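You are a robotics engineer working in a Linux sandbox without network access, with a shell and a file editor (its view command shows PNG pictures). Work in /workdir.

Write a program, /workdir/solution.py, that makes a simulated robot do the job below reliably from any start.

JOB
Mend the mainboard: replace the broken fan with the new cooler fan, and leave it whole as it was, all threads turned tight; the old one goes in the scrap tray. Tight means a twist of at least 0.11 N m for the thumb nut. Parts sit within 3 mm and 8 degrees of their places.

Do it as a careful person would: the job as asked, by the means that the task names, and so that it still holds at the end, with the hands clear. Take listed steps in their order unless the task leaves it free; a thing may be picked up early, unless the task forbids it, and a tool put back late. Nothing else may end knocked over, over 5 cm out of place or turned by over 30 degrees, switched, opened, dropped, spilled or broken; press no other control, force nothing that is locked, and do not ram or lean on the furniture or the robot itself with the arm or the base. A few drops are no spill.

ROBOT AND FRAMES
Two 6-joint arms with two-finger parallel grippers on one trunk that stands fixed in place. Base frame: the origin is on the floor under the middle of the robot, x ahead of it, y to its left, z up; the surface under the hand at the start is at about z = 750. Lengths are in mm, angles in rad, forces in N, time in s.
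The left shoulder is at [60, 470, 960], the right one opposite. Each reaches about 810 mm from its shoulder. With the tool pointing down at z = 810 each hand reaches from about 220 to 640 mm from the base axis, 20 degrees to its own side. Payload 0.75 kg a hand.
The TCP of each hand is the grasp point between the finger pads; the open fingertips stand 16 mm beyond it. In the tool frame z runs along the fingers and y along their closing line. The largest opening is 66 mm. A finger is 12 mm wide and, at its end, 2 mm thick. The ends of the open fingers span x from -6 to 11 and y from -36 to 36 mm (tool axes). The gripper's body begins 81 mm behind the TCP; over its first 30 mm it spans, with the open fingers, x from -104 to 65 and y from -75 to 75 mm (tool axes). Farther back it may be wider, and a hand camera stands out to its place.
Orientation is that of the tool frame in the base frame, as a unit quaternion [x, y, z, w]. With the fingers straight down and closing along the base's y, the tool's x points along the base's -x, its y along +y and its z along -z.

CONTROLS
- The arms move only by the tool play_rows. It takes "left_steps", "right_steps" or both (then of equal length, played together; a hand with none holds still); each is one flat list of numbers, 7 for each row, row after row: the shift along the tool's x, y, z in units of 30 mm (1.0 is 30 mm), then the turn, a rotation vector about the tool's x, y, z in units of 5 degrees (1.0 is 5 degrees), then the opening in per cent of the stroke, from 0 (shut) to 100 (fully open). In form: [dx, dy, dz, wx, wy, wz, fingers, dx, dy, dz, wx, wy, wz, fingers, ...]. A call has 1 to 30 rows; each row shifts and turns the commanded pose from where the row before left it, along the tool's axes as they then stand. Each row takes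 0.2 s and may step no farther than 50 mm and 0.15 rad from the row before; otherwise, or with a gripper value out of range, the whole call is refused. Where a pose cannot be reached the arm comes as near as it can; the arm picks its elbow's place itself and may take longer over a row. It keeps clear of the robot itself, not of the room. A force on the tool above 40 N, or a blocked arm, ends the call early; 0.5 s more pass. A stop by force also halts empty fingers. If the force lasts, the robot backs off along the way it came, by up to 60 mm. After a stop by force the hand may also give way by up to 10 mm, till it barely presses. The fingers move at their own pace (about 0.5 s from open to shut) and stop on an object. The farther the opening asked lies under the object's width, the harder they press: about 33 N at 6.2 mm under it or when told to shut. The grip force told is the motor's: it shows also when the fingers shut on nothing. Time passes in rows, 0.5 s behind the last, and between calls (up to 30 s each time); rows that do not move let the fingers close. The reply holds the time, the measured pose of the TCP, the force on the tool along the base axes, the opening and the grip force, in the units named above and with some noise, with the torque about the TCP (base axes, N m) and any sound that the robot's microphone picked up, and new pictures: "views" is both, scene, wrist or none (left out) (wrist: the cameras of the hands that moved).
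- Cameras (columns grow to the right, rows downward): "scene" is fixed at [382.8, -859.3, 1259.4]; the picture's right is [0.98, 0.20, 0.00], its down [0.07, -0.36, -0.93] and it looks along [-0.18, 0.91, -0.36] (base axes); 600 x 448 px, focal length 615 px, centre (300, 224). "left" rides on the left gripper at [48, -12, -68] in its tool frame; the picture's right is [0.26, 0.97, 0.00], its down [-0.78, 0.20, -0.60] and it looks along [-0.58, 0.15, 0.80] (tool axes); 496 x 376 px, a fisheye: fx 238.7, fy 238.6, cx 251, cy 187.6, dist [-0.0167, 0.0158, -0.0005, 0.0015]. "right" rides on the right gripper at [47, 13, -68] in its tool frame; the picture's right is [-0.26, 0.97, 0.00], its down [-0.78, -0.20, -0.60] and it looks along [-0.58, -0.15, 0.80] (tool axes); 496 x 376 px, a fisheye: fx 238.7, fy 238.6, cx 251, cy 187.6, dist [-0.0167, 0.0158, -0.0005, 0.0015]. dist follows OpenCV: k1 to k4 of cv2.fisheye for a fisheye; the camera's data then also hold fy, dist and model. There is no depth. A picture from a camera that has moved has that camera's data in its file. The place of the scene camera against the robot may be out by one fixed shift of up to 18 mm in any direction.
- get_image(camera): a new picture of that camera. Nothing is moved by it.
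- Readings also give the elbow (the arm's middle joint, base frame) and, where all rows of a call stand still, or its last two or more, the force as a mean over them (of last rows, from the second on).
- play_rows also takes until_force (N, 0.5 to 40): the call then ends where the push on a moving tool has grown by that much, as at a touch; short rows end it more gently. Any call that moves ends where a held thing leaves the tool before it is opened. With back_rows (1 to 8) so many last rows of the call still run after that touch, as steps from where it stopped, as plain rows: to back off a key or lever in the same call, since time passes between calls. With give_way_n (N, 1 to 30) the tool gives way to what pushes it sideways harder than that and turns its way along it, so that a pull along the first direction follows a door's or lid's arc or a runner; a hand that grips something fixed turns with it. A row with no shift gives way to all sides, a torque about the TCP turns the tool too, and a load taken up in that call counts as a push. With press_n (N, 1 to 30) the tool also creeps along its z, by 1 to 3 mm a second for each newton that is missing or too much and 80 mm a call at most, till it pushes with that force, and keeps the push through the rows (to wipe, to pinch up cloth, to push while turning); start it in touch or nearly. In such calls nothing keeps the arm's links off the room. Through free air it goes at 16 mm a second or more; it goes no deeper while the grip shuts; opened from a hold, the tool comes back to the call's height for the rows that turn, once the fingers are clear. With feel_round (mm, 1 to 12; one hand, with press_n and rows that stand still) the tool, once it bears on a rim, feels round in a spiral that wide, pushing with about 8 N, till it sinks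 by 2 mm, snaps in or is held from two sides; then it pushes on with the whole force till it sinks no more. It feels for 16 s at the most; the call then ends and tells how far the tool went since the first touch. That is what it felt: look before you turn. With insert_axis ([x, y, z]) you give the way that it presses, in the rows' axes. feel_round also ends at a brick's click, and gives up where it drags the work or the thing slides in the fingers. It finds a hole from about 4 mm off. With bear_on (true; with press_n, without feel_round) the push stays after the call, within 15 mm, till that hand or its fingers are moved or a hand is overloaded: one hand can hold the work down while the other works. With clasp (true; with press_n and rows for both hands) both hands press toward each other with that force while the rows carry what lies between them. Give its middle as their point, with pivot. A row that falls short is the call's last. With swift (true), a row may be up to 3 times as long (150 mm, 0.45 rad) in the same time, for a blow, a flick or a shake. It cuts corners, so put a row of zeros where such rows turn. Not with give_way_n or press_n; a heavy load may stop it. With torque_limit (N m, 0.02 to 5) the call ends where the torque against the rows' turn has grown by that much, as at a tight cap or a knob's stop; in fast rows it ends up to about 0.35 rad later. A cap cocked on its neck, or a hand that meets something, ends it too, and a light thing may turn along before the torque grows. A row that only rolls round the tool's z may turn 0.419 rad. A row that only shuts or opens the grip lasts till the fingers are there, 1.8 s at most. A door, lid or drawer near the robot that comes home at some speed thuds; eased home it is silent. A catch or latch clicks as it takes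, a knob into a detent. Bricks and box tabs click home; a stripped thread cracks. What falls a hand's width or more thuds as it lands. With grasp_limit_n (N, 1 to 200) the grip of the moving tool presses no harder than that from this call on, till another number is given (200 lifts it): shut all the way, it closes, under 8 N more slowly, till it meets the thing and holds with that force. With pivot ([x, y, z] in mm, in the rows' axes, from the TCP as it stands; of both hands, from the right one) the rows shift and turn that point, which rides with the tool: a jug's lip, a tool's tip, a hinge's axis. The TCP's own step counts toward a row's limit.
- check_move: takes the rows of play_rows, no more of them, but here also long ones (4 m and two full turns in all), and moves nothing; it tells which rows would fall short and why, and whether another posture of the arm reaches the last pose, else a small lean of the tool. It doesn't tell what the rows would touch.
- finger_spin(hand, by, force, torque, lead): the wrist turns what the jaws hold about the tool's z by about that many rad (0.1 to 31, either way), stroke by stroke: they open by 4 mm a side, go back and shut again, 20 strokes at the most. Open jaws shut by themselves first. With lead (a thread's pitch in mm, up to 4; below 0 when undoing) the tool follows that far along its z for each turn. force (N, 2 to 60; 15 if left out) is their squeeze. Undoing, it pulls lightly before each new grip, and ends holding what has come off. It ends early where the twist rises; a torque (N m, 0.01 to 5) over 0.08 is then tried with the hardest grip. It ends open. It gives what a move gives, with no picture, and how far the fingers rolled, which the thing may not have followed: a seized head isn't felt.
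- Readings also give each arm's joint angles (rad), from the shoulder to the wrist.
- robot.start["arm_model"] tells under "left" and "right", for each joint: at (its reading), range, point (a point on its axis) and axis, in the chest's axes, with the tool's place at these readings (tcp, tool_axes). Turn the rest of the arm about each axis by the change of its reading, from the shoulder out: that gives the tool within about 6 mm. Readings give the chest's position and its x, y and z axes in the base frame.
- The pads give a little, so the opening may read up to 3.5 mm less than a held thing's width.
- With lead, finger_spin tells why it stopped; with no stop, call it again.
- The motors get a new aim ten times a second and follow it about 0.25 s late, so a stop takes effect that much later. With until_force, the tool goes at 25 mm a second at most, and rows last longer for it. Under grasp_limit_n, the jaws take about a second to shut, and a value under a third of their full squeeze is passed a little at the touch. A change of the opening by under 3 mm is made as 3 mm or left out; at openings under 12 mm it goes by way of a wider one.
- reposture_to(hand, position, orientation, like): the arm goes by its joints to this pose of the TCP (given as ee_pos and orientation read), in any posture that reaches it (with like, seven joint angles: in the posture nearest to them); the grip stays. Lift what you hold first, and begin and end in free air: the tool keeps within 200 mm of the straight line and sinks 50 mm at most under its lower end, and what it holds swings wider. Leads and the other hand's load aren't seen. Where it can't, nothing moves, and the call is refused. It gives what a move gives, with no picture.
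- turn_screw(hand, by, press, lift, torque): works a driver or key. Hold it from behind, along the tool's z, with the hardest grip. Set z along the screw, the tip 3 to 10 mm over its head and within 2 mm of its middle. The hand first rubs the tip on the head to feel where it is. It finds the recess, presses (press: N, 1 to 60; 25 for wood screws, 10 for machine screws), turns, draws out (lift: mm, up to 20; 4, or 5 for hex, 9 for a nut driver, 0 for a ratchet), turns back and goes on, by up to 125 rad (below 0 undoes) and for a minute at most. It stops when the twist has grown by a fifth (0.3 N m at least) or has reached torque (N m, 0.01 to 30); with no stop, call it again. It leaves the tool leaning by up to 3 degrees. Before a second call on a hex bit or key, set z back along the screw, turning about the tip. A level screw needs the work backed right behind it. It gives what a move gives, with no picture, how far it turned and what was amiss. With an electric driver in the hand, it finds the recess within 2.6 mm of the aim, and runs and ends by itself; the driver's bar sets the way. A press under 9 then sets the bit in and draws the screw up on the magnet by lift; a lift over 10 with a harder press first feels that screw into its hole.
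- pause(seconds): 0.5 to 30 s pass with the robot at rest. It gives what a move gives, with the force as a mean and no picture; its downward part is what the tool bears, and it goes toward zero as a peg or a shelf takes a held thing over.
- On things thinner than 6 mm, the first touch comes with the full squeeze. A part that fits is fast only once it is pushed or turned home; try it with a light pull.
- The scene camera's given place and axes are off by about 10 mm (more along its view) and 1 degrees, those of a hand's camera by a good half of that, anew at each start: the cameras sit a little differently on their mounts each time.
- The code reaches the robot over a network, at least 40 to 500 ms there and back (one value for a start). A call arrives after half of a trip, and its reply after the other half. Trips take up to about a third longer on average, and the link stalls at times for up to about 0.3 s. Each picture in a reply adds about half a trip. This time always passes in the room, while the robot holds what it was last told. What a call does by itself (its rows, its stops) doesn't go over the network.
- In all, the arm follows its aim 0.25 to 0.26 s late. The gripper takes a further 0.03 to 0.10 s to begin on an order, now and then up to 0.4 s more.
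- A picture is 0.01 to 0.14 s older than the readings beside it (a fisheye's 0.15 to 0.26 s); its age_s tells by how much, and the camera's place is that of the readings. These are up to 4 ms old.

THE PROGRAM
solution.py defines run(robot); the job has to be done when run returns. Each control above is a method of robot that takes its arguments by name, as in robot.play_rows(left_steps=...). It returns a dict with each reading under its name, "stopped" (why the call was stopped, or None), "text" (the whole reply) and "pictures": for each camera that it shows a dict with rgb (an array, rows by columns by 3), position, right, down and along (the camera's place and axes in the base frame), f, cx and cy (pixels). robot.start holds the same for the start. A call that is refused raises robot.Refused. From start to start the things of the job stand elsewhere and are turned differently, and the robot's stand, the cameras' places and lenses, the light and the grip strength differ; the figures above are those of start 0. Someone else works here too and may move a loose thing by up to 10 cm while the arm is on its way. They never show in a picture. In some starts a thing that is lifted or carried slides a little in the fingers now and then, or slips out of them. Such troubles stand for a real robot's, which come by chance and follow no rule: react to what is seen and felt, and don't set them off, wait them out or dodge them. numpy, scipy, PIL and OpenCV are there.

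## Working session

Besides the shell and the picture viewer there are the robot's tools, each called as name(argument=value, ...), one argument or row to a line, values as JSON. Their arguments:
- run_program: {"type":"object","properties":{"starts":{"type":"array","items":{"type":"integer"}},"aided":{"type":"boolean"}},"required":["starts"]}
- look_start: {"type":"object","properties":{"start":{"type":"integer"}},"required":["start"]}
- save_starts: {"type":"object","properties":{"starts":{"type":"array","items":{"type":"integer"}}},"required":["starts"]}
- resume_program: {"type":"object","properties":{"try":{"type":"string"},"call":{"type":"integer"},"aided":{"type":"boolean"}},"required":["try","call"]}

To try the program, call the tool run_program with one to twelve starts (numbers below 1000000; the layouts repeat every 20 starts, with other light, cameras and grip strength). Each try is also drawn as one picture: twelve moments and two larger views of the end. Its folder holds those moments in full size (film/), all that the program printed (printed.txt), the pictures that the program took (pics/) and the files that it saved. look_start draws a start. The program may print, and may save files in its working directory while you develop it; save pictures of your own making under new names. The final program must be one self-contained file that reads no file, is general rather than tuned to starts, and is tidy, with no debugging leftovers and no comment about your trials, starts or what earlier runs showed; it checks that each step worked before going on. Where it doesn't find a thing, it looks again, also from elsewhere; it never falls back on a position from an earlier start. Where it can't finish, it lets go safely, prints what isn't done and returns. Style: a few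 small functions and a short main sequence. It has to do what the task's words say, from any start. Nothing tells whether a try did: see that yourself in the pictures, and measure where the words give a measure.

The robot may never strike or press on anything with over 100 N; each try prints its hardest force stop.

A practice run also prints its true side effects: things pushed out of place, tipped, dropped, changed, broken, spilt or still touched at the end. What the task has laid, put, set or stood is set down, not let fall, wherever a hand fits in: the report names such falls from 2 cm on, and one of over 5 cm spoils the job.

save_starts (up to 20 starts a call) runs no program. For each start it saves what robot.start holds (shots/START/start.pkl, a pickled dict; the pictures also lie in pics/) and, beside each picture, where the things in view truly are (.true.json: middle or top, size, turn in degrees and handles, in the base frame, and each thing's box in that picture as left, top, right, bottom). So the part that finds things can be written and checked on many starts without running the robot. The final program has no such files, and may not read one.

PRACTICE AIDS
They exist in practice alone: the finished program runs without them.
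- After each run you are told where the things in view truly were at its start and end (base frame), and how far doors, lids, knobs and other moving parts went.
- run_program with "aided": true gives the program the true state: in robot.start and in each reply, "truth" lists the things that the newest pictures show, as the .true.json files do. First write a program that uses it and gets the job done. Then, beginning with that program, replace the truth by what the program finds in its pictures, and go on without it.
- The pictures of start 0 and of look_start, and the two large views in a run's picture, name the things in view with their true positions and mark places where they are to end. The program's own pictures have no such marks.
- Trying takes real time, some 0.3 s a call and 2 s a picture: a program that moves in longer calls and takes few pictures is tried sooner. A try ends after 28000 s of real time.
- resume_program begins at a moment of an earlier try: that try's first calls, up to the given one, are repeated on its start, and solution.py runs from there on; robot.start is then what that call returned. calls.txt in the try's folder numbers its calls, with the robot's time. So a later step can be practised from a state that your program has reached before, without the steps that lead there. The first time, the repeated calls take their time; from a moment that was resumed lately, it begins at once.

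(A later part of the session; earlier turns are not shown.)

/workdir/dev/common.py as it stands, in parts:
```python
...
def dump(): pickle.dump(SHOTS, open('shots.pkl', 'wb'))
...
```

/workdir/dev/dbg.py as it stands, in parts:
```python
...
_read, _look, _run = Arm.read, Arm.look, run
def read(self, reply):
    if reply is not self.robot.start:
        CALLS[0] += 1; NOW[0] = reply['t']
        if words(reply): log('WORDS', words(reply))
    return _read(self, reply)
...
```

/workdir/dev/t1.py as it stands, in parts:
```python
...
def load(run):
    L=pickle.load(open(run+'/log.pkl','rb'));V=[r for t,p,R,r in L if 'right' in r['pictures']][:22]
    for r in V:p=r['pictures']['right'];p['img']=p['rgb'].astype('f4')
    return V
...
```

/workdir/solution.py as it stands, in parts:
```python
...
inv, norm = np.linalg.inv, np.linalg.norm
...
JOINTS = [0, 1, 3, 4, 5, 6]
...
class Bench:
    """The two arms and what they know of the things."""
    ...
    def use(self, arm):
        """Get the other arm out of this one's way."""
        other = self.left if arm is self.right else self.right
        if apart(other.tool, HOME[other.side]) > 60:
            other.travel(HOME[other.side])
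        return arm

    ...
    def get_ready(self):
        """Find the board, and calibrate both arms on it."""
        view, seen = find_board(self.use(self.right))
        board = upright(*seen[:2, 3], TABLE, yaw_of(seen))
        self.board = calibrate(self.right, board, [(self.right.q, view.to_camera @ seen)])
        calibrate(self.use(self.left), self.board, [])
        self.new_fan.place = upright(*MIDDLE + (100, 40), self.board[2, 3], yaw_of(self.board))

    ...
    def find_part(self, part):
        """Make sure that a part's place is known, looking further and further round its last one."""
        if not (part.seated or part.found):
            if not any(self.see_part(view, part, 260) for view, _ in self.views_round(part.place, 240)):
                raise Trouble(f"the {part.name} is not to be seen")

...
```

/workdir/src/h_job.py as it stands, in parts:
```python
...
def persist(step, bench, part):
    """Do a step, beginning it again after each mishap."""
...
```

```bash
cd /workdir && cat src/e_calibrate.py src/f_bench.py
```

```text
# ---------------------------------------------------------------- getting to know the arms

HOME = {"left": hand_down((330, 400, 1000)), "right": hand_down((330, -500, 1000))}
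SIGHTS = ((0, 0, 0), (0, .4, 0), (0, 0, 1.2), (0, 0, 2.4), (-1, .35, .3), (1, .35, -.3), (0, 0, -2.4), (0, 0, -1.2))


def look_at(arm, target, distance, swing=0.0, lean=0.0, roll=0.0):
    """A view of the target from a pose within reach, or None."""
    heading = np.arctan2(*(target[:2] - arm.points[0, :2])[::-1])
    for more in np.arange(0, 1.01, .1):
        T = upright(*target, heading) @ pose(turn=(0, -more, 0)) @ hand_down((0, 0, 0), swing, lean * (1 - .6 * more))
        T = T @ pose(turn=(0, 0, roll)) @ pose(-arm.mount[:3, 3] - (distance + 230 * more) * np.array([-.25, 0, .97]))
        if T[2, 3] > CLEAR + 5 and arm.joints_for(T) is not None:
            arm.travel(T)
            return arm.look()
    return None


def find_board(arm):
    """Look for the board from several places."""
    for x, y in ((340, -200), (430, -300), (290, -150), (430, -130), (320, -400)):
        arm.travel(hand_down((x, y, 1010), lean=-.25))
        view = arm.look()
        board = search_board(view)
        if board is not None:
            return view, board
    raise Trouble("the mainboard is not to be seen")


def calibrate(arm, board, sights):
    """Look at the board from all round to learn the arm's errors. Returns the board's pose."""
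    nominal, known = arm.mount, not sights
    for sight in SIGHTS:
        if sights:
            board = arm.calibrate(sights, board, nominal, known)
        view = look_at(arm, apply(board, (0, 0, 20)), 225, *sight)
        if view is not None:
            seen = fit_board(view, board, tries=20)
            seen = search_board(view) if seen is None else seen
            if seen is not None:
                sights.append((arm.q, view.to_camera @ seen))
    if len(sights) < 5:
        raise Trouble(f"the {arm.side} hand's camera cannot make out the mainboard")
    return arm.calibrate(sights, board, nominal, known)


# ---------------------------------------------------------------- the bench

MIDDLE = np.array([300.0, 0.0])  # both hands reach the bench about here
ROUND_ABOUT = np.array([(0, 0), (70, 110), (70, -110), (-50, 150), (-50, -150), (160, 0), (60, 280), (60, -280)])


class Bench:
    """The two arms and what they know of the things."""

    def __init__(self, robot):
        self.left, self.right = Arm(robot, "left"), Arm(robot, "right")
        self.board = self.tray = None
        self.old_fan = Part("broken fan", 25, 15, (0, 0, 47.6), (5, 45))
        self.new_fan = Part("cooler fan", 25, 15, (0, 0, 47.6), (95, 175), seated=False)
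        self.covers = [Part("air duct", 25, 14, (0, 0, 62.6), (195, 255), 24),
                       Part("dust filter", 25, 9, (0, 0, 76.6)), Part("grille", 25, 8, (0, 0, 85.6))]
        self.covers += [Part("spacer", 6.5, 10, (*stud, 93.6), (30, 75), 4.6) for stud in STUDS]
        self.covers += [Part("thumb nut", 9, 12, (*stud, 103.6), (-25, 16)) for stud in STUDS]

    def use(self, arm):
        """Get the other arm out of this one's way."""
        other = self.left if arm is self.right else self.right
        if apart(other.tool, HOME[other.side]) > 60:
            other.travel(HOME[other.side])
        return arm

    def nearer_arm(self, point):
        return self.use(self.left if point[1] > 0 else self.right)

    def get_ready(self):
        """Find the board, and calibrate both arms on it."""
        view, seen = find_board(self.use(self.right))
        board = upright(*seen[:2, 3], TABLE, yaw_of(seen))
        self.board = calibrate(self.right, board, [(self.right.q, view.to_camera @ seen)])
        calibrate(self.use(self.left), self.board, [])
        self.new_fan.place = upright(*MIDDLE + (100, 40), self.board[2, 3], yaw_of(self.board))

    def lying(self, but=None):
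        return [part for part in (self.old_fan, self.new_fan, *self.covers)
                if part is not but and part.found and not part.seated]

    def where(self, part):
        return levelled(self.board) @ part.seat if part.seated else part.place

    def see_board(self, arm, view):
        """Take the board's pose from a view; if it has been moved away, find it again."""
        hidden = [apply(view.tool @ arm.held, arm.load.body)] if arm.load else []
        seen = fit_board(view, self.board, hidden)
        if seen is None:
            self.board = None
            raise Mishap("the mainboard is not where it was")
        self.board = seen

    def see_part(self, view, part, reach):
        """Look for a part lying within reach of its last place, and note where it is."""
        for guess in likely_places(view, part, part.place, reach):
            if all(apart(guess, other.place) > other.half for other in self.lying(part)):
                seen = fit_part(view, part, guess, [3, 3, .7 if part.round else 2, .01, .01, 1e-4 if part.round else .05])
                if seen is not None:
                    part.place, part.found = levelled(seen), True
                    log('seen', part.name, show(part.place))
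                    return True
        part.found = False
        return False

    def views_round(self, place, distance):
        for shift in ROUND_ABOUT:
            target = np.r_[place[:2, 3] + shift, TABLE]
            view = look_at(self.nearer_arm(target), target, distance)
            if view is not None:
                yield view, target[:2]

    def find_part(self, part):
        """Make sure that a part's place is known, looking further and further round its last one."""
        if not (part.seated or part.found):
            if not any(self.see_part(view, part, 260) for view, _ in self.views_round(part.place, 240)):
                raise Trouble(f"the {part.name} is not to be seen")

    def find_tray(self):
        if self.tray is None:
            trays = (search_tray(*sight) for sight in self.views_round(upright(*MIDDLE + (60, 180), 0), 320))
            self.tray = next((tray for tray in trays if tray is not None), None)
        if self.tray is None:
            raise Trouble("the scrap tray is not to be seen")

    def room(self, part, place, grip):
        """How far the open hand stays from the other things when it grips a part at this place."""
        hand = apply(place @ grip, np.vstack([*fingers(part.opening), GRIPPER]))
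        boxes = [(self.board @ pose((x, y, 0)), size) for x, y, *size in BOARD_BOXES]
        boxes += [(other.place, (other.half, other.half, other.height)) for other in self.lying(part)]
        if self.tray is not None and apart(self.tray, place) > 50:
            boxes.append((self.tray, (65, 60, 30)))
        return min((np.c_[abs(P[:, :2]), P[:, 2]] - size).max(1).min()
                   for P, size in ((apply(inv(T), hand), size) for T, size in boxes))

    def works(self, arm, part, place, grip):
        return self.room(part, place, grip) > 2 and arm.reaches(place @ grip)

    def grips(self, arm, part, place):
        """The grips with which this arm can take a part there, the plainest and roomiest first."""
        choice = [(min(self.room(part, place, part.grip(yaw, lean)), 7) - 8 * abs(lean) - abs(yaw) / 2, yaw, lean)
                  for yaw in np.radians([0, 90, -90, 180]) for lean in (0, .2, -.2, .4, -.4, .6, -.6)]
        grips = (part.grip(yaw, lean) for _, yaw, lean in sorted(choice, reverse=True))
        return (grip for grip in grips if self.works(arm, part, place, grip))

    def free_places(self, arm, part, wish):
        """Bare places for a part near a wished one, turned like the board."""
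        for shift in ROUND_ABOUT[:3]:
            view = look_at(self.use(arm), np.r_[wish + shift, TABLE], 320)
            for spot in [] if view is None else bare_spots(view, wish, part.half + 14):
                place = upright(*spot, self.board[2, 3], yaw_of(self.board))
                if spot[0] > 240 and all(apart(place, other.place) > other.half + part.half + 24 for other in self.lying()):
                    yield place
```

```bash
cd /workdir && cat src/g_handling.py src/h_job.py dev/dbg.py
```

```text
# ---------------------------------------------------------------- taking and setting down

def see_load(arm, view, depth=2.0):
    """Measure how the part sits in the fingers; its depth in them is known to within `depth`."""
    part = arm.load
    spread = [3, 3, depth, .01, .04, 1e-4] if part.round else [3, 3, depth, .02, .1, .03]
    seen = fit_part(view, part, view.tool @ arm.held, spread, tries=30)
    if seen is None:
        raise Mishap(f"the {part.name} does not sit well in the fingers")
    arm.held = inv(view.tool) @ seen


def shut_on(arm, part, place):
    """Shut the fingers on a part that stands at this place."""
    held = inv(arm.tool) @ place
    arm.jaws(0)
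    log('shut', part.name, arm.width, arm.reply[arm.side + '_grip_force'], 'call', CALLS[0])
    if not arm.grips(part):
        raise Mishap(f"the fingers missed the {part.name}")
    arm.load, arm.held = part, pose((0, -held[1, 3], 0)) @ held


def take_from_bench(bench, arm, part, grip):
    bench.use(arm).opening = part.opening
    for height in (CLEAR - (part.place @ grip)[2, 3], 35):
        before = part.place
        arm.travel(raised(before @ grip, height))
        if not bench.see_part(arm.look(), part, 120) or apart(before, part.place) > 12:
            raise Mishap(f"the {part.name} is not where it was")
    arm.settle(part.place @ grip, 1, 10)
    shut_on(arm, part, part.place)
    arm.move(raised(arm.tool, 35), 10)
    see_load(arm, arm.look())


def over_seat(bench, arm, part):
    """Bring the hand over a part's seat and measure the board from there."""
    arm.travel(raised(bench.board @ part.seat @ part.grip(), CLEAR - TABLE - TIP - 3 - part.seat[2, 3]))
    view = arm.look()
    if arm.load:
        see_load(arm, view)
    bench.see_board(arm, view)
    return view


def take_from_stack(bench, arm, part, refuge):
    """Draw a part off its studs; `refuge` is where it is to be set down."""
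    bench.use(arm).opening = part.opening
    over_seat(bench, arm, part)
    if part.threaded:
        place = unscrew(bench, arm, part)
    else:
        place = bench.board @ part.seat
        arm.settle(place @ part.grip(), .8, 10)
    shut_on(arm, part, place)
    part.seated, part.place = False, refuge
    arm.move(arm.tool @ arm.held @ pose((0, 0, bench.board[2, 3] + STUD_TOP + 10 - place[2, 3])) @ inv(arm.held), 4)
    view = arm.look()
    see_load(arm, view)
    bench.see_board(arm, view)


def set_down(bench, arm, place):
    """Lower the held part till it stands at this place, let go and see that it is there."""
    part = arm.load
    arm.travel(raised(place @ inv(arm.held), 35))
    see_load(arm, arm.look())
    arm.settle(raised(place @ inv(arm.held), 6), 2, 10)
    arm.move(raised(place @ inv(arm.held), -5), 3, touching=True)
    standing = levelled(arm.tool @ arm.held)
    log('down', part.name, show(inv(place) @ standing), arm.reply[arm.side + '_contact_force'])
    if standing[2, 3] > place[2, 3] + 6:
        raise Mishap(f"something lies under the {part.name}")
    part.place = standing
    arm.let_go(part.opening)
    arm.move(raised(arm.tool, 38), 10)
    if not bench.see_part(arm.look(), part, 10):
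        raise Mishap(f"the {part.name} is not where it was set down")


def shift(bench, part, wish, suits):
    """Move a part to a bare place near `wish` that suits, with whichever hand can."""
    for arm in (bench.right, bench.left):
        if part.seated:
            grips = [part.grip()] * (arm is bench.right)
        else:
            grips = list(bench.grips(arm, part, part.place))
        for place in bench.free_places(arm, part, wish) if grips else ():
            grip = next((grip for grip in grips if bench.works(arm, part, place, grip)), None)
            if grip is not None and suits(place):
                log('shift', part.name, arm.side, show(place), show(grip))
                if part.seated:
                    take_from_stack(bench, arm, part, place)
                else:
                    take_from_bench(bench, arm, part, grip)
                return set_down(bench, arm, place)
    raise Trouble(f"there is no way to move the {part.name} to a free place")


# ---------------------------------------------------------------- studs and threads

ROLL = 2.75  # half a stroke of the wrist, rad
RISE = 4.6  # how high a nut stands over its seat when it has left the thread
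TWIST = .17  # N m, with a margin over the 0.11 that count as tight


def foot_height(bench, arm):
    return (inv(bench.board) @ arm.tool @ arm.held)[2, 3]


def on_studs(bench, arm, height, aside=(0, 0)):
    """The tool's pose that puts the held part in line with its seat, its foot at this height."""
    return bench.board @ upright(*arm.load.seat[:2, 3] + aside, height) @ inv(arm.held)


def line_up(bench, arm, height, depth=2.0):
    """Hold the part in line with its studs, by a new look at both."""
    arm.settle(on_studs(bench, arm, height + 1.5), 1.5, 6)
    view = arm.look()
    see_load(arm, view, depth)
    bench.see_board(arm, view)
    arm.settle(on_studs(bench, arm, height), .7, 6)


def slide_on(bench, arm, part):
    """Lower the held part over its studs onto its seat, feeling past every catch."""
    seat, height = part.seat[2, 3], STUD_TOP
    for attempt in range(6):
        line_up(bench, arm, height + 2)
        caught = 0
        while caught < 5:
            before = min(foot_height(bench, arm), STUD_TOP)
            if caught:
                aside = .25 * caught * np.array([np.cos(2.4 * caught), np.sin(2.4 * caught)])
                arm.play([arm.aim + arm.joints_for(on_studs(bench, arm, before, aside)) - arm.q] * 2)
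            else:
                arm.move(on_studs(bench, arm, max(before - 6, seat - 2)), 3, touching=True)
            height = foot_height(bench, arm)
            log('  slide', caught, show(inv(bench.board @ part.seat) @ arm.tool @ arm.held), arm.reply[arm.side + '_contact_force'])
            if height < seat + 1.5 + attempt:
                return
            caught = 0 if height < before - 2 else caught + 1
    raise Mishap(f"the {part.name} does not go onto its studs")


def start_nut(bench, arm):
    """Set the held nut into the lead of its thread. A touch beside the bore tells how deep it sits in the fingers."""
    arm.settle(on_studs(bench, arm, STUD_TOP + 3, (0, 3.5)), 1, 6)
    arm.move(on_studs(bench, arm, STUD_TOP - 4, (0, 3.5)), 2, touching=True)
    error = STUD_TOP - foot_height(bench, arm)
    log('  touch', error, arm.reply[arm.side + '_contact_force'])
    arm.held = arm.held @ pose((0, 0, error))
    for attempt in range(12):
        line_up(bench, arm, STUD_TOP + 1.5, .1)
        aside = .2 * np.sqrt(attempt) * np.array([np.cos(2.4 * attempt), np.sin(2.4 * attempt)])
        arm.move(on_studs(bench, arm, STUD_TOP - 5, aside), 2, touching=True)
        log('  peck', show(inv(bench.board @ arm.load.seat) @ arm.tool @ arm.held), arm.reply[arm.side + '_contact_force'])
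        if foot_height(bench, arm) < STUD_TOP - 1.7:
            return
    raise Mishap("the thumb nut does not go onto its stud")


def round_nut(bench, arm, nut, roll):
    """With the wrist turned to `roll`, centre the open fingers round a nut on its stud. Returns its height over its seat."""
    arm.play([arm.eased(roll)], [nut.opening])
    view = arm.look()
    bench.see_board(arm, view)
    seat = bench.board @ nut.seat
    seen = fit_part(view, nut, raised(seat, RISE / 2), [.3, .3, 3, .005, .005, 1e-4], tries=8)
    if seen is None:
        raise Mishap("the thumb nut is not on its stud")
    height = (inv(seat) @ seen)[2, 3]
    goal = raised(seat, np.clip(height, 0, RISE)) @ nut.grip()
    arm.settle(goal @ pose(turn=(0, 0, yaw_of(inv(goal) @ arm.tool))), 1, 10)
    log('nut at', height)
    return height


def unscrew(bench, arm, nut):
    """Turn a nut off its thread, and leave the open fingers round it. Returns its place."""
    spare = 3  # strokes to go on with once it is seen to be nearly off
    for _ in range(16):
        spare -= round_nut(bench, arm, nut, ROLL) > RISE - 1.3
        aim = arm.eased()
        arm.play([aim, aim, np.r_[aim[:5], -ROLL]], [nut.opening, 0, 0])
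        arm.jaws(nut.opening)
        if not spare:
            round_nut(bench, arm, nut, 0.0)
            place = raised(bench.board @ nut.seat, RISE)
            return place @ pose(turn=(0, 0, yaw_of(inv(place @ nut.grip()) @ arm.tool) * -1))
    raise Trouble("a thumb nut does not come off")


def tighten(bench, arm, nut):
    """Turn a nut down its thread until it takes the full twist."""
    idle = []
    for _ in range(16):
        height = round_nut(bench, arm, nut, -ROLL)
        arm.jaws(0)
        step, twists = (2 * ROLL if height > 2.5 and idle else .5), [0, 0]
        while arm.aim[5] < ROLL - .05 and min(twists[-2:]) < TWIST and len(twists) < 30:
            arm.play([arm.eased(min(arm.aim[5] + step, ROLL))])
            reading = arm.reply[arm.side + "_ft_torque"][2]
            log('  twist', arm.q[5], reading, 9 * (arm.aim - arm.q)[5], arm.width)
            if height > 2.5:
                idle.append(reading)
            twists.append(reading - np.median(idle or [0]))
            step = .1 if twists[-1] > TWIST / 2 else step
        arm.let_go(nut.opening)
        if min(twists[-2:]) >= TWIST and height < 2:
            return
    raise Trouble("a thumb nut does not get tight")


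# ---------------------------------------------------------------- the job

def parking(bench):
    return apply(bench.board, (-10, -160, 0))[:2]


def lay_aside(bench, part):
    """Take a part off the stack and lay it on the bench."""
    bench.find_part(part)
    if part.seated:
        shift(bench, part, parking(bench), lambda place: True)


def scrap(bench, part):
    """Put a part in the scrap tray, handing it over on the bench if need be."""
    def grip_for_tray(place):
        goal = upright(*bench.tray[:2, 3], bench.board[2, 3] + TRAY_FLOOR, yaw_of(place))
        grips = bench.grips(arm, part, place)
        return next((grip for grip in grips if bench.works(arm, part, goal, grip)), None)

    arm = bench.left
    bench.find_tray()
    bench.find_part(part)
    if not part.seated and apart(part.place, bench.tray) < 45:
        return
    if part.seated or grip_for_tray(part.place) is None:
        shift(bench, part, MIDDLE, lambda place: grip_for_tray(place) is not None)
    take_from_bench(bench, arm, part, grip_for_tray(part.place))
    floor = bench.board[2, 3] + TRAY_FLOOR
    arm.travel(upright(*bench.tray[:2, 3], CLEAR - TIP, yaw_of(part.place)) @ inv(arm.held))
    view = arm.look()
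    bench.tray = fit_tray(view, bench.tray, [apply(view.tool @ arm.held, part.body)])
    if bench.tray is None:
        raise Mishap("the scrap tray is not where it was")
    set_down(bench, arm, upright(*bench.tray[:2, 3], floor, yaw_of(part.place)))


def put_on(bench, part):
    """Put a part on its seat, handing it over on the bench if need be."""
    def handy(place):
        return bench.works(arm, part, place, part.grip())

    arm = bench.right
    bench.find_part(part)
    if not part.seated:
        if not handy(part.place):
            shift(bench, part, MIDDLE if part.place[1, 3] > -100 else parking(bench), handy)
        take_from_bench(bench, arm, part, part.grip())
        over_seat(bench, arm, part)
        if part.threaded:
            start_nut(bench, arm)
        else:
            slide_on(bench, arm, part)
        part.seated = True
        arm.let_go(part.opening)
    if part.threaded:
        tighten(bench, arm, part)
    check_seat(bench, arm, part)


def check_seat(bench, arm, part):
    arm.move(raised(arm.tool, CLEAR - arm.tool[2, 3]), 10)
    view = over_seat(bench, arm, part)
    seat = bench.board @ part.seat
    seen = fit_part(view, part, seat, [.5, .5, 3, .005, .005, 1e-4] if part.round else [.5, .5, 3, .05, .05, .02], 8)
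    log('seat', part.name, None if seen is None else show(inv(seat) @ seen))
    if seen is None or norm(seen[:3, 3] - seat[:3, 3]) > 2.5:
        raise Trouble(f"the {part.name} does not sit on its seat")


def recover(bench):
    """After a mishap: empty the hands, take them up, and make sure of the board."""
    for arm in (bench.left, bench.right):
        part = arm.load
        if part and not arm.grips(part):
            arm.load, part.found = None, False
            part.place = upright(*arm.tool[:2, 3], bench.board[2, 3], yaw_of(arm.tool @ arm.held))
            log('dropped', part.name, show(arm.tool))
        if not arm.load:
            arm.let_go(min(max(arm.width + 12, 30), STROKE))
        if arm.tool[2, 3] < CLEAR - 8:
            arm.move(raised(arm.tool, CLEAR - arm.tool[2, 3]), 6)
        if arm.load:
            set_down(bench, arm, part.place)
    if bench.board is None:
        bench.board = find_board(bench.use(bench.right))[1]


def persist(step, bench, part):
    """Do a step, beginning it again after each mishap."""
    for attempt in range(10):
        try:
            if attempt:
                recover(bench)
            checkpoint(bench, step, part)
            return step(bench, part)
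        except Mishap as mishap:
            print(f"Trying again: {mishap}.")
            log('MISHAP', mishap, 'call', CALLS[0])
    raise Trouble(f"too many mishaps with the {part.name}")


def run(robot):
    bench = Bench(robot)
    steps = [(lay_aside, part) for part in bench.covers[::-1]] + [(scrap, bench.old_fan)]
    steps += [(put_on, part) for part in (bench.new_fan, *bench.covers)]
    bench.get_ready()
    bench.find_part(bench.new_fan)
    for step, part in steps:
        persist(step, bench, part)
    bench.use(bench.left)
    bench.use(bench.right)
import pickle, time, os, sys
np.set_printoptions(precision=2, suppress=True, linewidth=200)
_LOG = open('log.txt', 'w'); CALLS = [0]; NOW = [0.]; SHOTS = []
def show(T): return np.r_[T[:3, 3], np.degrees(turn_of(T))]
def log(*a):
    print('%4d' % NOW[0], *[round(float(x), 2) if isinstance(x, (float, np.floating)) else x for x in a], file=_LOG, flush=True)
def truth(reply, *names):
    return [(t['name'], t.get('centre', t.get('top')), t.get('yaw'), t.get('tilt')) for t in reply.get('truth', []) if not names or any(n in t['name'] for n in names)]
def words(r):
    return ' | '.join(l for l in r['text'].splitlines() if not l.startswith(('left_', 'right_', 'chest', 't:', 'truth', 'left joints', 'right joints')))[:600]
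def checkpoint(bench, step, part):
    log('=====', step.__name__, part.name, 'call', CALLS[0])
    keep = [(A, A.__dict__.pop('robot'), A.__dict__.pop('reply')) for A in (bench.left, bench.right)]
    plain = lambda o: {k: v for k, v in o.__dict__.items() if k != 'load'}
    parts = [bench.old_fan, bench.new_fan, *bench.covers]
    pickle.dump(dict(left=plain(bench.left), right=plain(bench.right), board=bench.board, tray=bench.tray, parts=[(p.seated, p.place, p.found) for p in parts], step=step.__name__, part=parts.index(part), t=NOW[0]), open('cp%04d.pkl' % CALLS[0], 'wb'))
    for A, r, reply in keep: A.robot, A.reply = r, reply
_read, _look, _run = Arm.read, Arm.look, run
def read(self, reply):
    if reply is not self.robot.start:
        CALLS[0] += 1; NOW[0] = reply['t']
        if words(reply): log('WORDS', words(reply))
    return _read(self, reply)
def look(self):
    v = _look(self)
    fr = sys._getframe(1)
    SHOTS.append(dict(tag=fr.f_code.co_name + '<' + fr.f_back.f_code.co_name, call=CALLS[0], side=self.side, pic={k: x for k, x in v.lens.items() if k != 'rgb'}, tool=v.tool, mount=self.mount, width=self.width, truth=self.reply.get('truth'), load=self.load and self.load.name, held=self.held))
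    log('look', SHOTS[-1]['tag'], CALLS[0])
    return v
Arm.read, Arm.look = read, look
def run(robot):
    try: _run(robot)
    finally: pickle.dump(SHOTS, open('shots.pkl', 'wb'))
```

```bash
cd /workdir; cat dev/lib.py dev/t2.py dev/common.py; ls shots runs
```

```text
import sys,pickle,glob,os,time
exec(''.join(open(p).read() for p in sorted(glob.glob('/workdir/src/[a-y]_*.py'))))
np.set_printoptions(precision=2,suppress=True,linewidth=200)
def show(T): return np.r_[T[:3, 3], np.degrees(turn_of(T))]
def log(*a): pass
def shots(run): return pickle.load(open(f'/workdir/runs/{run}/shots.pkl','rb'))
def view(s): return View(s['pic'],s['tool'],s['mount'],s['width'])
def crop(v,c,h,k,marks=()):
    M=np.array([[k,0,k*(h-c[0])],[0,k,k*(h-c[1])]],float)
    im=cv2.warpAffine(v.lens['rgb'],M,(2*h*k,2*h*k),flags=cv2.INTER_CUBIC)
    for uv,col in marks:
        for u in uv: cv2.circle(im,tuple(np.round(M@np.r_[u,1]).astype(int).tolist()),1,col,-1)
    return im
def sheet(ims,cols,out='/workdir/v/z.png'):
    ims=list(ims)+[ims[0]*0]*(-len(ims)%cols)
    cv2.imwrite(out,np.vstack([np.hstack(ims[i:i+cols]) for i in range(0,len(ims),cols)])[...,::-1])
def label(im,t): cv2.putText(im,t,(3,14),0,.45,(255,0,255),1);return im
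exec(open('/workdir/dev/lib.py').read())
import json
def start_view(s,side='left'):
    st=pickle.load(open(f'/workdir/shots/{s}/start.pkl','rb'))
    class Rb: start=st
    A=Arm(Rb,side);return View(st['pictures'][side],A.tool,A.mount,A.width),{t['name']:t for c in('scene','left') for t in json.load(open(f'/workdir/shots/{s}/pics/000_{c}.true.json'))['things']}
if __name__=='__main__':
  ims=[]
  for s in (0,1,3,5,8,14,16,19):
    v,tr=start_view(s);t=tr['scrap']
    for dims in [(65,60,62,57)]:
        sh=np.vstack([prism(0,0,dims[0],dims[1],8,0,30,ANY,4),prism(0,0,dims[2],dims[3],5,30,30,ANY,4)])
        best=max((v.fit(upright(t['top'][0]+dx,t['top'][1]+dy,750,np.radians(t['yaw'])),sh,[30,30,20,.05,.05,.1],(14,10,7,5,3,2),v.clear) for dx in(-20,0,20) for dy in(-20,0,20)),key=lambda r:r[1])
        T=best[0];print(s,t['top'],t['yaw'],show(T),best[1])
        P,uv,_,_=v.edges(T,sh,2,v.clear)
        ims.append(crop(v,v.pixels(apply(T,[0,0,15])),80,3,[(v.pixels(apply(T,P)),(255,0,0))]))
  for s in (0,3,8,14):
    v,tr=start_view(s);pts,col,_=v.plan(tr['cooler fan']['centre'],60,765,1);g=col[...,1]-col[...,0];c=pts[g>.7*g.max()].mean(0)
    ims.append(crop(v,v.pixels(c),40,6))
  sheet(ims,4)
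def start_up(robot, left=False):
    R, L = Arm(robot, 'right'), Arm(robot, 'left')
    L.move(HOME['left'])
    view, seen = find_board(R)
    board = calibrate(R, upright(*seen[:2, 3], TABLE, yaw_of(seen)), [(R.q, view.to_camera @ seen)])
    return R, L, board
def save(name, board, *arms, **more):
    pickle.dump(dict(board=board, more=more, **{A.side: {k: getattr(A, k) for k in ('offsets', 'mount', 'aim', 'sag', 'way', 'opening')} for A in arms}), open(name + '.pkl', 'wb'))
    log('saved', name, 't', arms[0].reply['t'])
def restore(robot, pattern):
    import glob, re
    first = robot.start
    log(list(first))
    for path in glob.glob(pattern):
        d = pickle.load(open(path, 'rb'))
        if norm((d['right']['aim'] - np.array(first['right_joint angles'])[JOINTS])) < .05: break
    else: raise Exception('no checkpoint')
    n = re.search(r'start(\d+)', path).group(1)
    class Shim:
        start = pickle.load(open(f'/workdir/shots/{n}/start.pkl', 'rb'))
    arms = [Arm(Shim, s) for s in ('right', 'left')]
    for A in arms:
        A.__dict__.update(d[A.side]); A.read(first); A.robot = robot
    return arms[0], arms[1], d['board']
SHOTS = []
def shot(A, tag, **more):
    v = A.look()
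    SHOTS.append(dict(tag=tag, pic=v.lens, tool=v.tool, mount=A.mount, width=A.width, truth=A.reply.get('truth'), **more))
    return v
def dump(): pickle.dump(SHOTS, open('shots.pkl', 'wb'))
def run(robot):
    try: main(robot)
    finally: dump()
runs:
002_start0
003_start11
003_start8
004_start0
004_start21
004_start25
004_start34
005_start0
005_start25
006_start25
007_start25
008_start0
009_start0
010_start0
011_start0
012_start0
013_start0
013_start21
013_start25
015_start0
016_start0
017_start0
018_start0

shots:
0
1
10
11
12
13
14
15
16
17
18
19
2
21
25
3
4
5
6
7
8
9
```

```bash
cd /workdir && cat > build.py <<'EOF'
import sys,glob,re
final='--final' in sys.argv
parts=sorted(glob.glob('/workdir/src/[a-y]_*.py'))
s=''.join(open(p).read() for p in parts)
if final:
    s=''.join(l for l in s.splitlines(True) if not re.match(r'\s*(log|checkpoint)\(',l))
for extra in sys.argv[1:]:
    if not extra.startswith('--'): s+='\n'+open(extra).read()
open('/workdir/solution.py','w').write(s.rstrip()+'\n')
compile(s,'solution.py','exec');print(len(s.splitlines()),'lines')
EOF
cat >> dev/dbg.py <<'EOF'
def restore(robot):
    import glob, re
    first = robot.start
    best = None
    for path in open('/workdir/dev/resume.txt').read().split():
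        d = pickle.load(open(path, 'rb'))
        if abs(d['t'] - first['t']) < 3 and norm((d['right']['aim'] - np.array(first['right_joint angles'])[JOINTS])) < .08: break
    else: raise Exception('no checkpoint')
    n = re.search(r'start(\d+)', path).group(1)
    class Shim:
        start = pickle.load(open(f'/workdir/shots/{n}/start.pkl', 'rb'))
    bench = Bench(Shim)
    CALLS[0] = int(re.search(r'cp(\d+)', path).group(1))
    for A in (bench.left, bench.right):
        A.__dict__.update(d[A.side]); A.robot = robot; _read(A, first)
    bench.board, bench.tray = d['board'], d['tray']
    parts = [bench.old_fan, bench.new_fan, *bench.covers]
    for p, s in zip(parts, d['parts']): p.seated, p.place, p.found = s
    return bench, d['step'], parts[d['part']]
def run(robot):
    try:
        if 'arm_model' in robot.start: _run(robot)
        else:
            bench, name, part = restore(robot)
            todo = steps_of(bench)
            i = [k for k, (s, p) in enumerate(todo) if s.__name__ == name and p is part][0]
            for step, part in todo[i:i + int(os.environ.get('NSTEPS', open('/workdir/dev/nsteps.txt').read()))]: persist(step, bench, part)
    finally: pickle.dump(SHOTS, open('shots.pkl', 'wb'))
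EOF
python3 - <<'EOF'
p='/workdir/src/h_job.py';s=open(p).read()
s=s[:s.index('def run(robot):')]+'''def steps_of(bench):
    steps = [(lay_aside, part) for part in bench.covers[::-1]] + [(scrap, bench.old_fan)]
    return steps + [(put_on, part) for part in (bench.new_fan, *bench.covers)]


def run(robot):
    bench = Bench(robot)
    bench.get_ready()
    bench.find_part(bench.new_fan)
    for step, part in steps_of(bench):
        persist(step, bench, part)
    bench.use(bench.left)
    bench.use(bench.right)
'''
open(p,'w').write(s)
EOF
echo 99 > dev/nsteps.txt; python3 build.py dev/dbg.py; python3 -m pyflakes solution.py 2>/dev/null | head; nproc
```

```text
1108 lines
2
```

run_program(
  starts=[0,1,2,3,4,5],
  aided=true,
)

```text
start 0: the program crashed; ended at 874 s after 488 calls; force stops 0; side effects: none; picture: runs/019_start0/film.png
truly, at the start (base frame, mm): mainboard middle [288.0, -144.0, 805.0], turned -90.0 degrees; cooler fan middle [345.0, 142.0, 757.0], turned -86.0 degrees; air duct middle [288.0, -144.0, 820.0], turned -90.0 degrees; dust filter middle [288.0, -144.0, 831.0], turned -90.0 degrees; fan grille middle [288.0, -144.0, 840.0], turned -90.0 degrees; brass spacer middle [268.0, -124.0, 849.0], turned -90.0 degrees; brass spacer middle [308.0, -164.0, 849.0], turned -90.0 degrees; thumb nut middle [268.0, -124.0, 860.0], turned -90.0 degrees; thumb nut middle [308.0, -164.0, 860.0], turned -90.0 degrees; broken fan middle [288.0, -144.0, 805.0], turned -90.0 degrees; scrap top [265.0, 242.0, 754.0], turned 133.0 degrees; hard drive middle [492.0, -35.0, 760.0], turned -88.0 degrees; cross screwdriver middle [435.0, -455.0, 765.0], turned -86.0 degrees; usb stick middle [500.0, -470.0, 754.0], turned -80.0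 degrees; dock erase button middle [559.0, -475.0, 777.0], slid to -0.0 (shut 0.0, open 2.0); patch lead middle [502.0, 159.0, 753.0]
truly, at the end (base frame, mm): mainboard middle [288.0, -145.0, 805.0], turned -90.0 degrees; cooler fan middle [288.0, -145.0, 805.0], turned -89.0 degrees; air duct middle [369.0, -376.0, 757.0], turned -90.0 degrees; dust filter middle [361.0, -296.0, 754.0], turned -90.0 degrees; fan grille middle [290.0, -393.0, 754.0], turned -90.0 degrees; brass spacer middle [312.0, -336.0, 755.0], turned -90.0 degrees; brass spacer middle [244.0, -289.0, 755.0], turned -89.0 degrees; thumb nut middle [247.0, -338.0, 756.0], turned 162.0 degrees; thumb nut middle [279.0, -305.0, 756.0], turned 166.0 degrees; broken fan middle [263.0, 244.0, 761.0], turned -90.0 degrees; scrap top [265.0, 242.0, 754.0], turned 133.0 degrees; hard drive middle [493.0, -166.0, 760.0], turned -91.0 degrees; hard drive middle [492.0, -35.0, 760.0], turned -88.0 degrees; steel parts dish middle [490.0, 335.0, 771.0], turned -90.0 degrees; hard drive middle [492.0, -295.0, 760.0], turned -89.0 degrees; scrap tray middle [265.0, 242.0, 765.0], turned 133.0 degrees
truly, parts that move: dock erase button slides from 0 (shut) to 2 (open) mm: -0 at the start, -0 to -0 on the way, -0 at the end; dock test button slides from 0 (shut) to 2 (open) mm: -0 at the start, -0 to -0 on the way, -0 at the end; label print button slides from 0 (shut) to 2 (open) mm: -0 at the start, -0 to -0 on the way, -0 at the end; cable test button slides from 0 (shut) to 2 (open) mm: -0 at the start, -0 to -0 on the way, -0 at the end; dock clone button slides from 0 (shut) to 2 (open) mm: -0 at the start, -0 to -0 on the way, -0 at the end
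Trying again: the broken fan is not where it was.
Trying again: the cooler fan is not where it was.
Traceback (most recent call last):
  File "solution.py", line 1102, in run
    if 'arm_model' in robot.start: _run(robot)
                                   ~~~~^^^^^^^
  File "solution.py", line 1044, in run
    persist(step, bench, part)
    ~~~~~~~^^^^^^^^^^^^^^^^^^^
  File "solution.py", line 1027, in persist
    return step(bench, part)
  File "solution.py", line 989, in put_on
    check_seat(bench, arm, part)
    ~~~~~~~~~~^^^^^^^^^^^^^^^^^^
  File "solution.py", line 999, in check_seat
    raise Trouble(f"the {part.name} does not sit on its seat")
<run_path>.Trouble: the cooler fan does not sit on its seat

start 1: the program ran to its end; ended at 1440 s after 842 calls; force stops 0; side effects: none; picture: runs/019_start1/film.png
truly, at the start (base frame, mm): mainboard middle [326.0, -135.0, 805.0], turned -95.0 degrees; cooler fan middle [387.0, 30.0, 757.0], turned -86.0 degrees; air duct middle [326.0, -135.0, 820.0], turned -95.0 degrees; dust filter middle [326.0, -135.0, 831.0], turned -95.0 degrees; fan grille middle [326.0, -135.0, 840.0], turned -95.0 degrees; brass spacer middle [308.0, -113.0, 849.0], turned -95.0 degrees; brass spacer middle [344.0, -157.0, 849.0], turned -95.0 degrees; thumb nut middle [308.0, -113.0, 860.0], turned -95.0 degrees; thumb nut middle [344.0, -157.0, 860.0], turned -95.0 degrees; broken fan middle [326.0, -135.0, 805.0], turned -95.0 degrees; scrap top [340.0, 185.0, 754.0], turned -92.0 degrees; hard drive middle [542.0, -395.0, 760.0], turned -89.0 degrees; hard drive middle [543.0, -266.0, 760.0], turned -91.0 degrees; scrap tray middle [340.0, 185.0, 765.0], turned -92.0 degrees; cross screwdriver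 middle [485.0, -555.0, 765.0], turned -86.0 degrees; dock clone button middle [609.0, -485.0, 777.0], slid to -0.0 (shut 0.0, open 2.0)
truly, at the end (base frame, mm): mainboard middle [325.0, -135.0, 805.0], turned -95.0 degrees; cooler fan middle [326.0, -135.0, 805.0], turned -95.0 degrees; air duct middle [326.0, -135.0, 820.0], turned -95.0 degrees; dust filter middle [326.0, -136.0, 831.0], turned -95.0 degrees; fan grille middle [326.0, -135.0, 840.0], turned -95.0 degrees; brass spacer middle [308.0, -114.0, 849.0], turned -95.0 degrees; brass spacer middle [344.0, -156.0, 849.0], turned -95.0 degrees; thumb nut middle [307.0, -113.0, 860.0], turned 155.0 degrees; thumb nut middle [344.0, -157.0, 860.0], turned -176.0 degrees; broken fan middle [348.0, 184.0, 761.0], turned -94.0 degrees; scrap top [340.0, 185.0, 754.0], turned -92.0 degrees; cross screwdriver middle [485.0, -555.0, 765.0], turned -86.0 degrees; scrap tray middle [340.0, 185.0, 765.0], turned -92.0 degrees; usb stick middle [550.0, -570.0, 754.0], turned -80.0 degrees; hard drive middle [542.0, -395.0, 760.0], turned -89.0 degrees; dock clone button middle [609.0, -485.0, 777.0], slid to -0.0 (shut 0.0, open 2.0)
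truly, parts that move: dock clone button slides from 0 (shut) to 2 (open) mm: -0 at the start, -0 to -0 on the way, -0 at the end; label print button slides from 0 (shut) to 2 (open) mm: -0 at the start, -0 to -0 on the way, -0 at the end; dock test button slides from 0 (shut) to 2 (open) mm: -0 at the start, -0 to -0 on the way, -0 at the end

start 2: the program ran to its end; ended at 1754 s after 1142 calls; force stops 0; side effects: none; picture: runs/019_start2/film.png
truly, at the start (base frame, mm): mainboard middle [394.0, -153.0, 805.0], turned -89.0 degrees; cooler fan middle [399.0, 84.0, 757.0], turned -80.0 degrees; air duct middle [394.0, -153.0, 820.0], turned -89.0 degrees; dust filter middle [394.0, -153.0, 831.0], turned -89.0 degrees; fan grille middle [394.0, -153.0, 840.0], turned -89.0 degrees; brass spacer middle [373.0, -134.0, 849.0], turned -89.0 degrees; brass spacer middle [414.0, -173.0, 849.0], turned -89.0 degrees; thumb nut middle [373.0, -134.0, 860.0], turned -89.0 degrees; thumb nut middle [414.0, -173.0, 860.0], turned -89.0 degrees; broken fan middle [394.0, -153.0, 805.0], turned -89.0 degrees; scrap top [403.0, 200.0, 754.0], turned -158.0 degrees; hard drive middle [592.0, -345.0, 760.0], turned -89.0 degrees; cross screwdriver middle [535.0, -505.0, 765.0], turned -86.0 degrees; hard drive middle [593.0, -216.0, 760.0], turned -91.0 degrees; scrap tray middle [403.0, 200.0, 765.0], turned -158.0 degrees; dock clone button middle [659.0, -435.0, 777.0], slid to -0.0 (shut 0.0, open 2.0)
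truly, at the end (base frame, mm): mainboard middle [392.0, -156.0, 805.0], turned -89.0 degrees; cooler fan middle [392.0, -156.0, 805.0], turned -89.0 degrees; air duct middle [392.0, -156.0, 820.0], turned -89.0 degrees; dust filter middle [392.0, -156.0, 831.0], turned -89.0 degrees; fan grille middle [392.0, -156.0, 840.0], turned -89.0 degrees; brass spacer middle [372.0, -137.0, 849.0], turned -78.0 degrees; brass spacer middle [413.0, -176.0, 849.0], turned -89.0 degrees; thumb nut middle [372.0, -136.0, 860.0], turned 165.0 degrees; thumb nut middle [412.0, -175.0, 860.0], turned 178.0 degrees; broken fan middle [401.0, 200.0, 761.0], turned -89.0 degrees; scrap top [403.0, 200.0, 754.0], turned -158.0 degrees; cross screwdriver middle [535.0, -505.0, 765.0], turned -86.0 degrees; scrap tray middle [403.0, 200.0, 765.0], turned -158.0 degrees; usb stick middle [600.0, -520.0, 754.0], turned -80.0 degrees; steel parts dish middle [590.0, 285.0, 771.0], turned -90.0 degrees; hard drive middle [592.0, -345.0, 760.0], turned -89.0 degrees
truly, parts that move: dock clone button slides from 0 (shut) to 2 (open) mm: -0 at the start, -0 to -0 on the way, -0 at the end; dock test button slides from 0 (shut) to 2 (open) mm: -0 at the start, -0 to -0 on the way, -0 at the end; label print button slides from 0 (shut) to 2 (open) mm: -0 at the start, -0 to -0 on the way, -0 at the end; dock erase button slides from 0 (shut) to 2 (open) mm: -0 at the start, -0 to -0 on the way, -0 at the end
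Trying again: the broken fan is not where it was.
Trying again: the scrap tray is not where it was.
Trying again: the scrap tray is not where it was.
Trying again: the scrap tray is not where it was.
Trying again: the scrap tray is not where it was.
Trying again: the scrap tray is not where it was.
Trying again: the scrap tray is not where it was.
Trying again: the scrap tray is not where it was.
Trying again: the scrap tray is not where it was.
Trying again: the cooler fan is not where it was.

start 3: the program ran to its end; ended at 1515 s after 938 calls; force stops 0; side effects: none; picture: runs/019_start3/film.png
truly, at the start (base frame, mm): mainboard middle [293.0, -142.0, 805.0], turned -86.0 degrees; cooler fan middle [351.0, 83.0, 757.0], turned -87.0 degrees; air duct middle [293.0, -142.0, 820.0], turned -86.0 degrees; dust filter middle [293.0, -142.0, 831.0], turned -86.0 degrees; fan grille middle [293.0, -142.0, 840.0], turned -86.0 degrees; brass spacer middle [272.0, -123.0, 849.0], turned -86.0 degrees; brass spacer middle [315.0, -161.0, 849.0], turned -86.0 degrees; thumb nut middle [272.0, -123.0, 860.0], turned -86.0 degrees; thumb nut middle [315.0, -161.0, 860.0], turned -86.0 degrees; broken fan middle [293.0, -142.0, 805.0], turned -86.0 degrees; scrap top [290.0, 235.0, 754.0], turned -92.0 degrees; patch lead middle [503.0, 109.0, 753.0]; hard drive middle [492.0, -85.0, 760.0], turned -89.0 degrees; scrap tray middle [290.0, 235.0, 765.0], turned -92.0 degrees; hard drive middle [492.0, -345.0, 760.0], turned -89.0 degrees; right patch plug middle [568.0, 10.0, 757.0], turned -90.0 degrees
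truly, at the end (base frame, mm): mainboard middle [293.0, -145.0, 805.0], turned -86.0 degrees; cooler fan middle [293.0, -146.0, 805.0], turned -87.0 degrees; air duct middle [292.0, -145.0, 820.0], turned -87.0 degrees; dust filter middle [292.0, -145.0, 831.0], turned -86.0 degrees; fan grille middle [292.0, -145.0, 840.0], turned -86.0 degrees; brass spacer middle [271.0, -127.0, 849.0], turned -87.0 degrees; brass spacer middle [314.0, -164.0, 849.0], turned -87.0 degrees; thumb nut middle [271.0, -127.0, 860.0], turned 140.0 degrees; thumb nut middle [314.0, -164.0, 860.0], turned 127.0 degrees; broken fan middle [295.0, 233.0, 761.0], turned -86.0 degrees; scrap top [290.0, 235.0, 754.0], turned -92.0 degrees; cross screwdriver middle [435.0, -505.0, 765.0], turned -86.0 degrees; scrap tray middle [290.0, 235.0, 765.0], turned -92.0 degrees; usb stick middle [500.0, -520.0, 754.0], turned -80.0 degrees; case screw middle [500.0, 305.0, 768.0], turned -70.0 degrees; steel parts dish middle [490.0, 285.0, 771.0], turned -90.0 degrees
truly, parts that move: dock clone button slides from 0 (shut) to 2 (open) mm: -0 at the start, -0 to -0 on the way, -0 at the end; dock test button slides from 0 (shut) to 2 (open) mm: -0 at the start, -0 to -0 on the way, -0 at the end; dock erase button slides from 0 (shut) to 2 (open) mm: -0 at the start, -0 to -0 on the way, -0 at the end; label print button slides from 0 (shut) to 2 (open) mm: -0 at the start, -0 to -0 on the way, -0 at the end
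Trying again: the scrap tray is not where it was.
Trying again: the spacer is not where it was.

start 4: the program ran to its end; ended at 1456 s after 830 calls; force stops 0; side effects: none; picture: runs/019_start4/film.png
truly, at the start (base frame, mm): mainboard middle [326.0, -158.0, 805.0], turned -108.0 degrees; cooler fan middle [397.0, 113.0, 757.0], turned -87.0 degrees; air duct middle [326.0, -158.0, 820.0], turned -108.0 degrees; dust filter middle [326.0, -158.0, 831.0], turned -108.0 degrees; fan grille middle [326.0, -158.0, 840.0], turned -108.0 degrees; brass spacer middle [313.0, -133.0, 849.0], turned -108.0 degrees; brass spacer middle [339.0, -183.0, 849.0], turned -108.0 degrees; thumb nut middle [313.0, -133.0, 860.0], turned -108.0 degrees; thumb nut middle [339.0, -183.0, 860.0], turned -108.0 degrees; broken fan middle [326.0, -158.0, 805.0], turned -108.0 degrees; scrap top [316.0, 245.0, 754.0], turned 124.0 degrees; hard drive middle [542.0, -35.0, 760.0], turned -88.0 degrees; scrap tray middle [316.0, 245.0, 765.0], turned 124.0 degrees; hard drive middle [542.0, -295.0, 760.0], turned -89.0 degrees; patch lead middle [552.0, 159.0, 753.0]; cross screwdriver middle [485.0, -455.0, 765.0], turned -86.0 degrees
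truly, at the end (base frame, mm): mainboard middle [324.0, -161.0, 805.0], turned -107.0 degrees; cooler fan middle [324.0, -161.0, 805.0], turned -107.0 degrees; air duct middle [324.0, -161.0, 820.0], turned -107.0 degrees; dust filter middle [324.0, -161.0, 831.0], turned -107.0 degrees; fan grille middle [324.0, -161.0, 840.0], turned -107.0 degrees; brass spacer middle [311.0, -136.0, 849.0], turned -113.0 degrees; brass spacer middle [337.0, -186.0, 849.0], turned -106.0 degrees; thumb nut middle [311.0, -136.0, 860.0], turned 79.0 degrees; thumb nut middle [337.0, -186.0, 860.0], turned 67.0 degrees; broken fan middle [315.0, 243.0, 761.0], turned -107.0 degrees; scrap top [316.0, 245.0, 754.0], turned 124.0 degrees; scrap tray middle [316.0, 245.0, 765.0], turned 124.0 degrees; cross screwdriver middle [485.0, -455.0, 765.0], turned -86.0 degrees; steel parts dish middle [540.0, 335.0, 771.0], turned -90.0 degrees; usb stick middle [550.0, -470.0, 754.0], turned -80.0 degrees; dock erase button middle [609.0, -475.0, 777.0], slid to -0.0 (shut 0.0, open 2.0)
truly, parts that move: dock erase button slides from 0 (shut) to 2 (open) mm: -0 at the start, -0 to -0 on the way, -0 at the end; dock clone button slides from 0 (shut) to 2 (open) mm: -0 at the start, -0 to -0 on the way, -0 at the end; dock test button slides from 0 (shut) to 2 (open) mm: -0 at the start, -0 to -0 on the way, -0 at the end

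start 5: the program ran to its end; ended at 1418 s after 840 calls; force stops 0; side effects: none; picture: runs/019_start5/film.png
truly, at the start (base frame, mm): mainboard middle [396.0, -343.0, 805.0], turned -96.0 degrees; cooler fan middle [406.0, -118.0, 757.0], turned -76.0 degrees; air duct middle [396.0, -343.0, 820.0], turned -96.0 degrees; dust filter middle [396.0, -343.0, 831.0], turned -96.0 degrees; fan grille middle [396.0, -343.0, 840.0], turned -96.0 degrees; brass spacer middle [378.0, -321.0, 849.0], turned -96.0 degrees; brass spacer middle [413.0, -365.0, 849.0], turned -96.0 degrees; thumb nut middle [378.0, -321.0, 860.0], turned -96.0 degrees; thumb nut middle [413.0, -365.0, 860.0], turned -96.0 degrees; broken fan middle [396.0, -343.0, 805.0], turned -96.0 degrees; scrap top [413.0, 64.0, 754.0], turned 71.0 degrees; scrap tray middle [413.0, 64.0, 765.0], turned 71.0 degrees; patch lead middle [602.0, -41.0, 753.0]; steel parts dish middle [590.0, 135.0, 771.0], turned -90.0 degrees; left patch plug middle [668.0, -40.0, 757.0], turned -90.0 degrees; hard drive middle [592.0, -235.0, 760.0], turned -88.0 degrees
truly, at the end (base frame, mm): mainboard middle [395.0, -343.0, 805.0], turned -97.0 degrees; cooler fan middle [395.0, -343.0, 805.0], turned -97.0 degrees; air duct middle [395.0, -343.0, 820.0], turned -97.0 degrees; dust filter middle [395.0, -343.0, 831.0], turned -97.0 degrees; fan grille middle [395.0, -343.0, 840.0], turned -97.0 degrees; brass spacer middle [377.0, -321.0, 849.0], turned -99.0 degrees; brass spacer middle [412.0, -365.0, 849.0], turned -89.0 degrees; thumb nut middle [377.0, -321.0, 860.0], turned 171.0 degrees; thumb nut middle [412.0, -365.0, 860.0], turned 92.0 degrees; broken fan middle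 [417.0, 58.0, 761.0], turned -97.0 degrees; scrap top [413.0, 63.0, 754.0], turned 71.0 degrees; cross screwdriver middle [535.0, -655.0, 765.0], turned -86.0 degrees; hard drive middle [592.0, -495.0, 760.0], turned -89.0 degrees; hard drive middle [593.0, -366.0, 760.0], turned -91.0 degrees; dock clone button middle [659.0, -585.0, 777.0], slid to -0.0 (shut 0.0, open 2.0); dock test button middle [659.0, -630.0, 777.0], slid to -0.0 (shut 0.0, open 2.0)
truly, parts that move: label print button slides from 0 (shut) to 2 (open) mm: -0 at the start, -0 to -0 on the way, -0 at the end; dock clone button slides from 0 (shut) to 2 (open) mm: -0 at the start, -0 to -0 on the way, -0 at the end; dock test button slides from 0 (shut) to 2 (open) mm: -0 at the start, -0 to -0 on the way, -0 at the end; dock erase button slides from 0 (shut) to 2 (open) mm: -0 at the start, -0 to -0 on the way, -0 at the end
Trying again: the air duct is not where it was.
```

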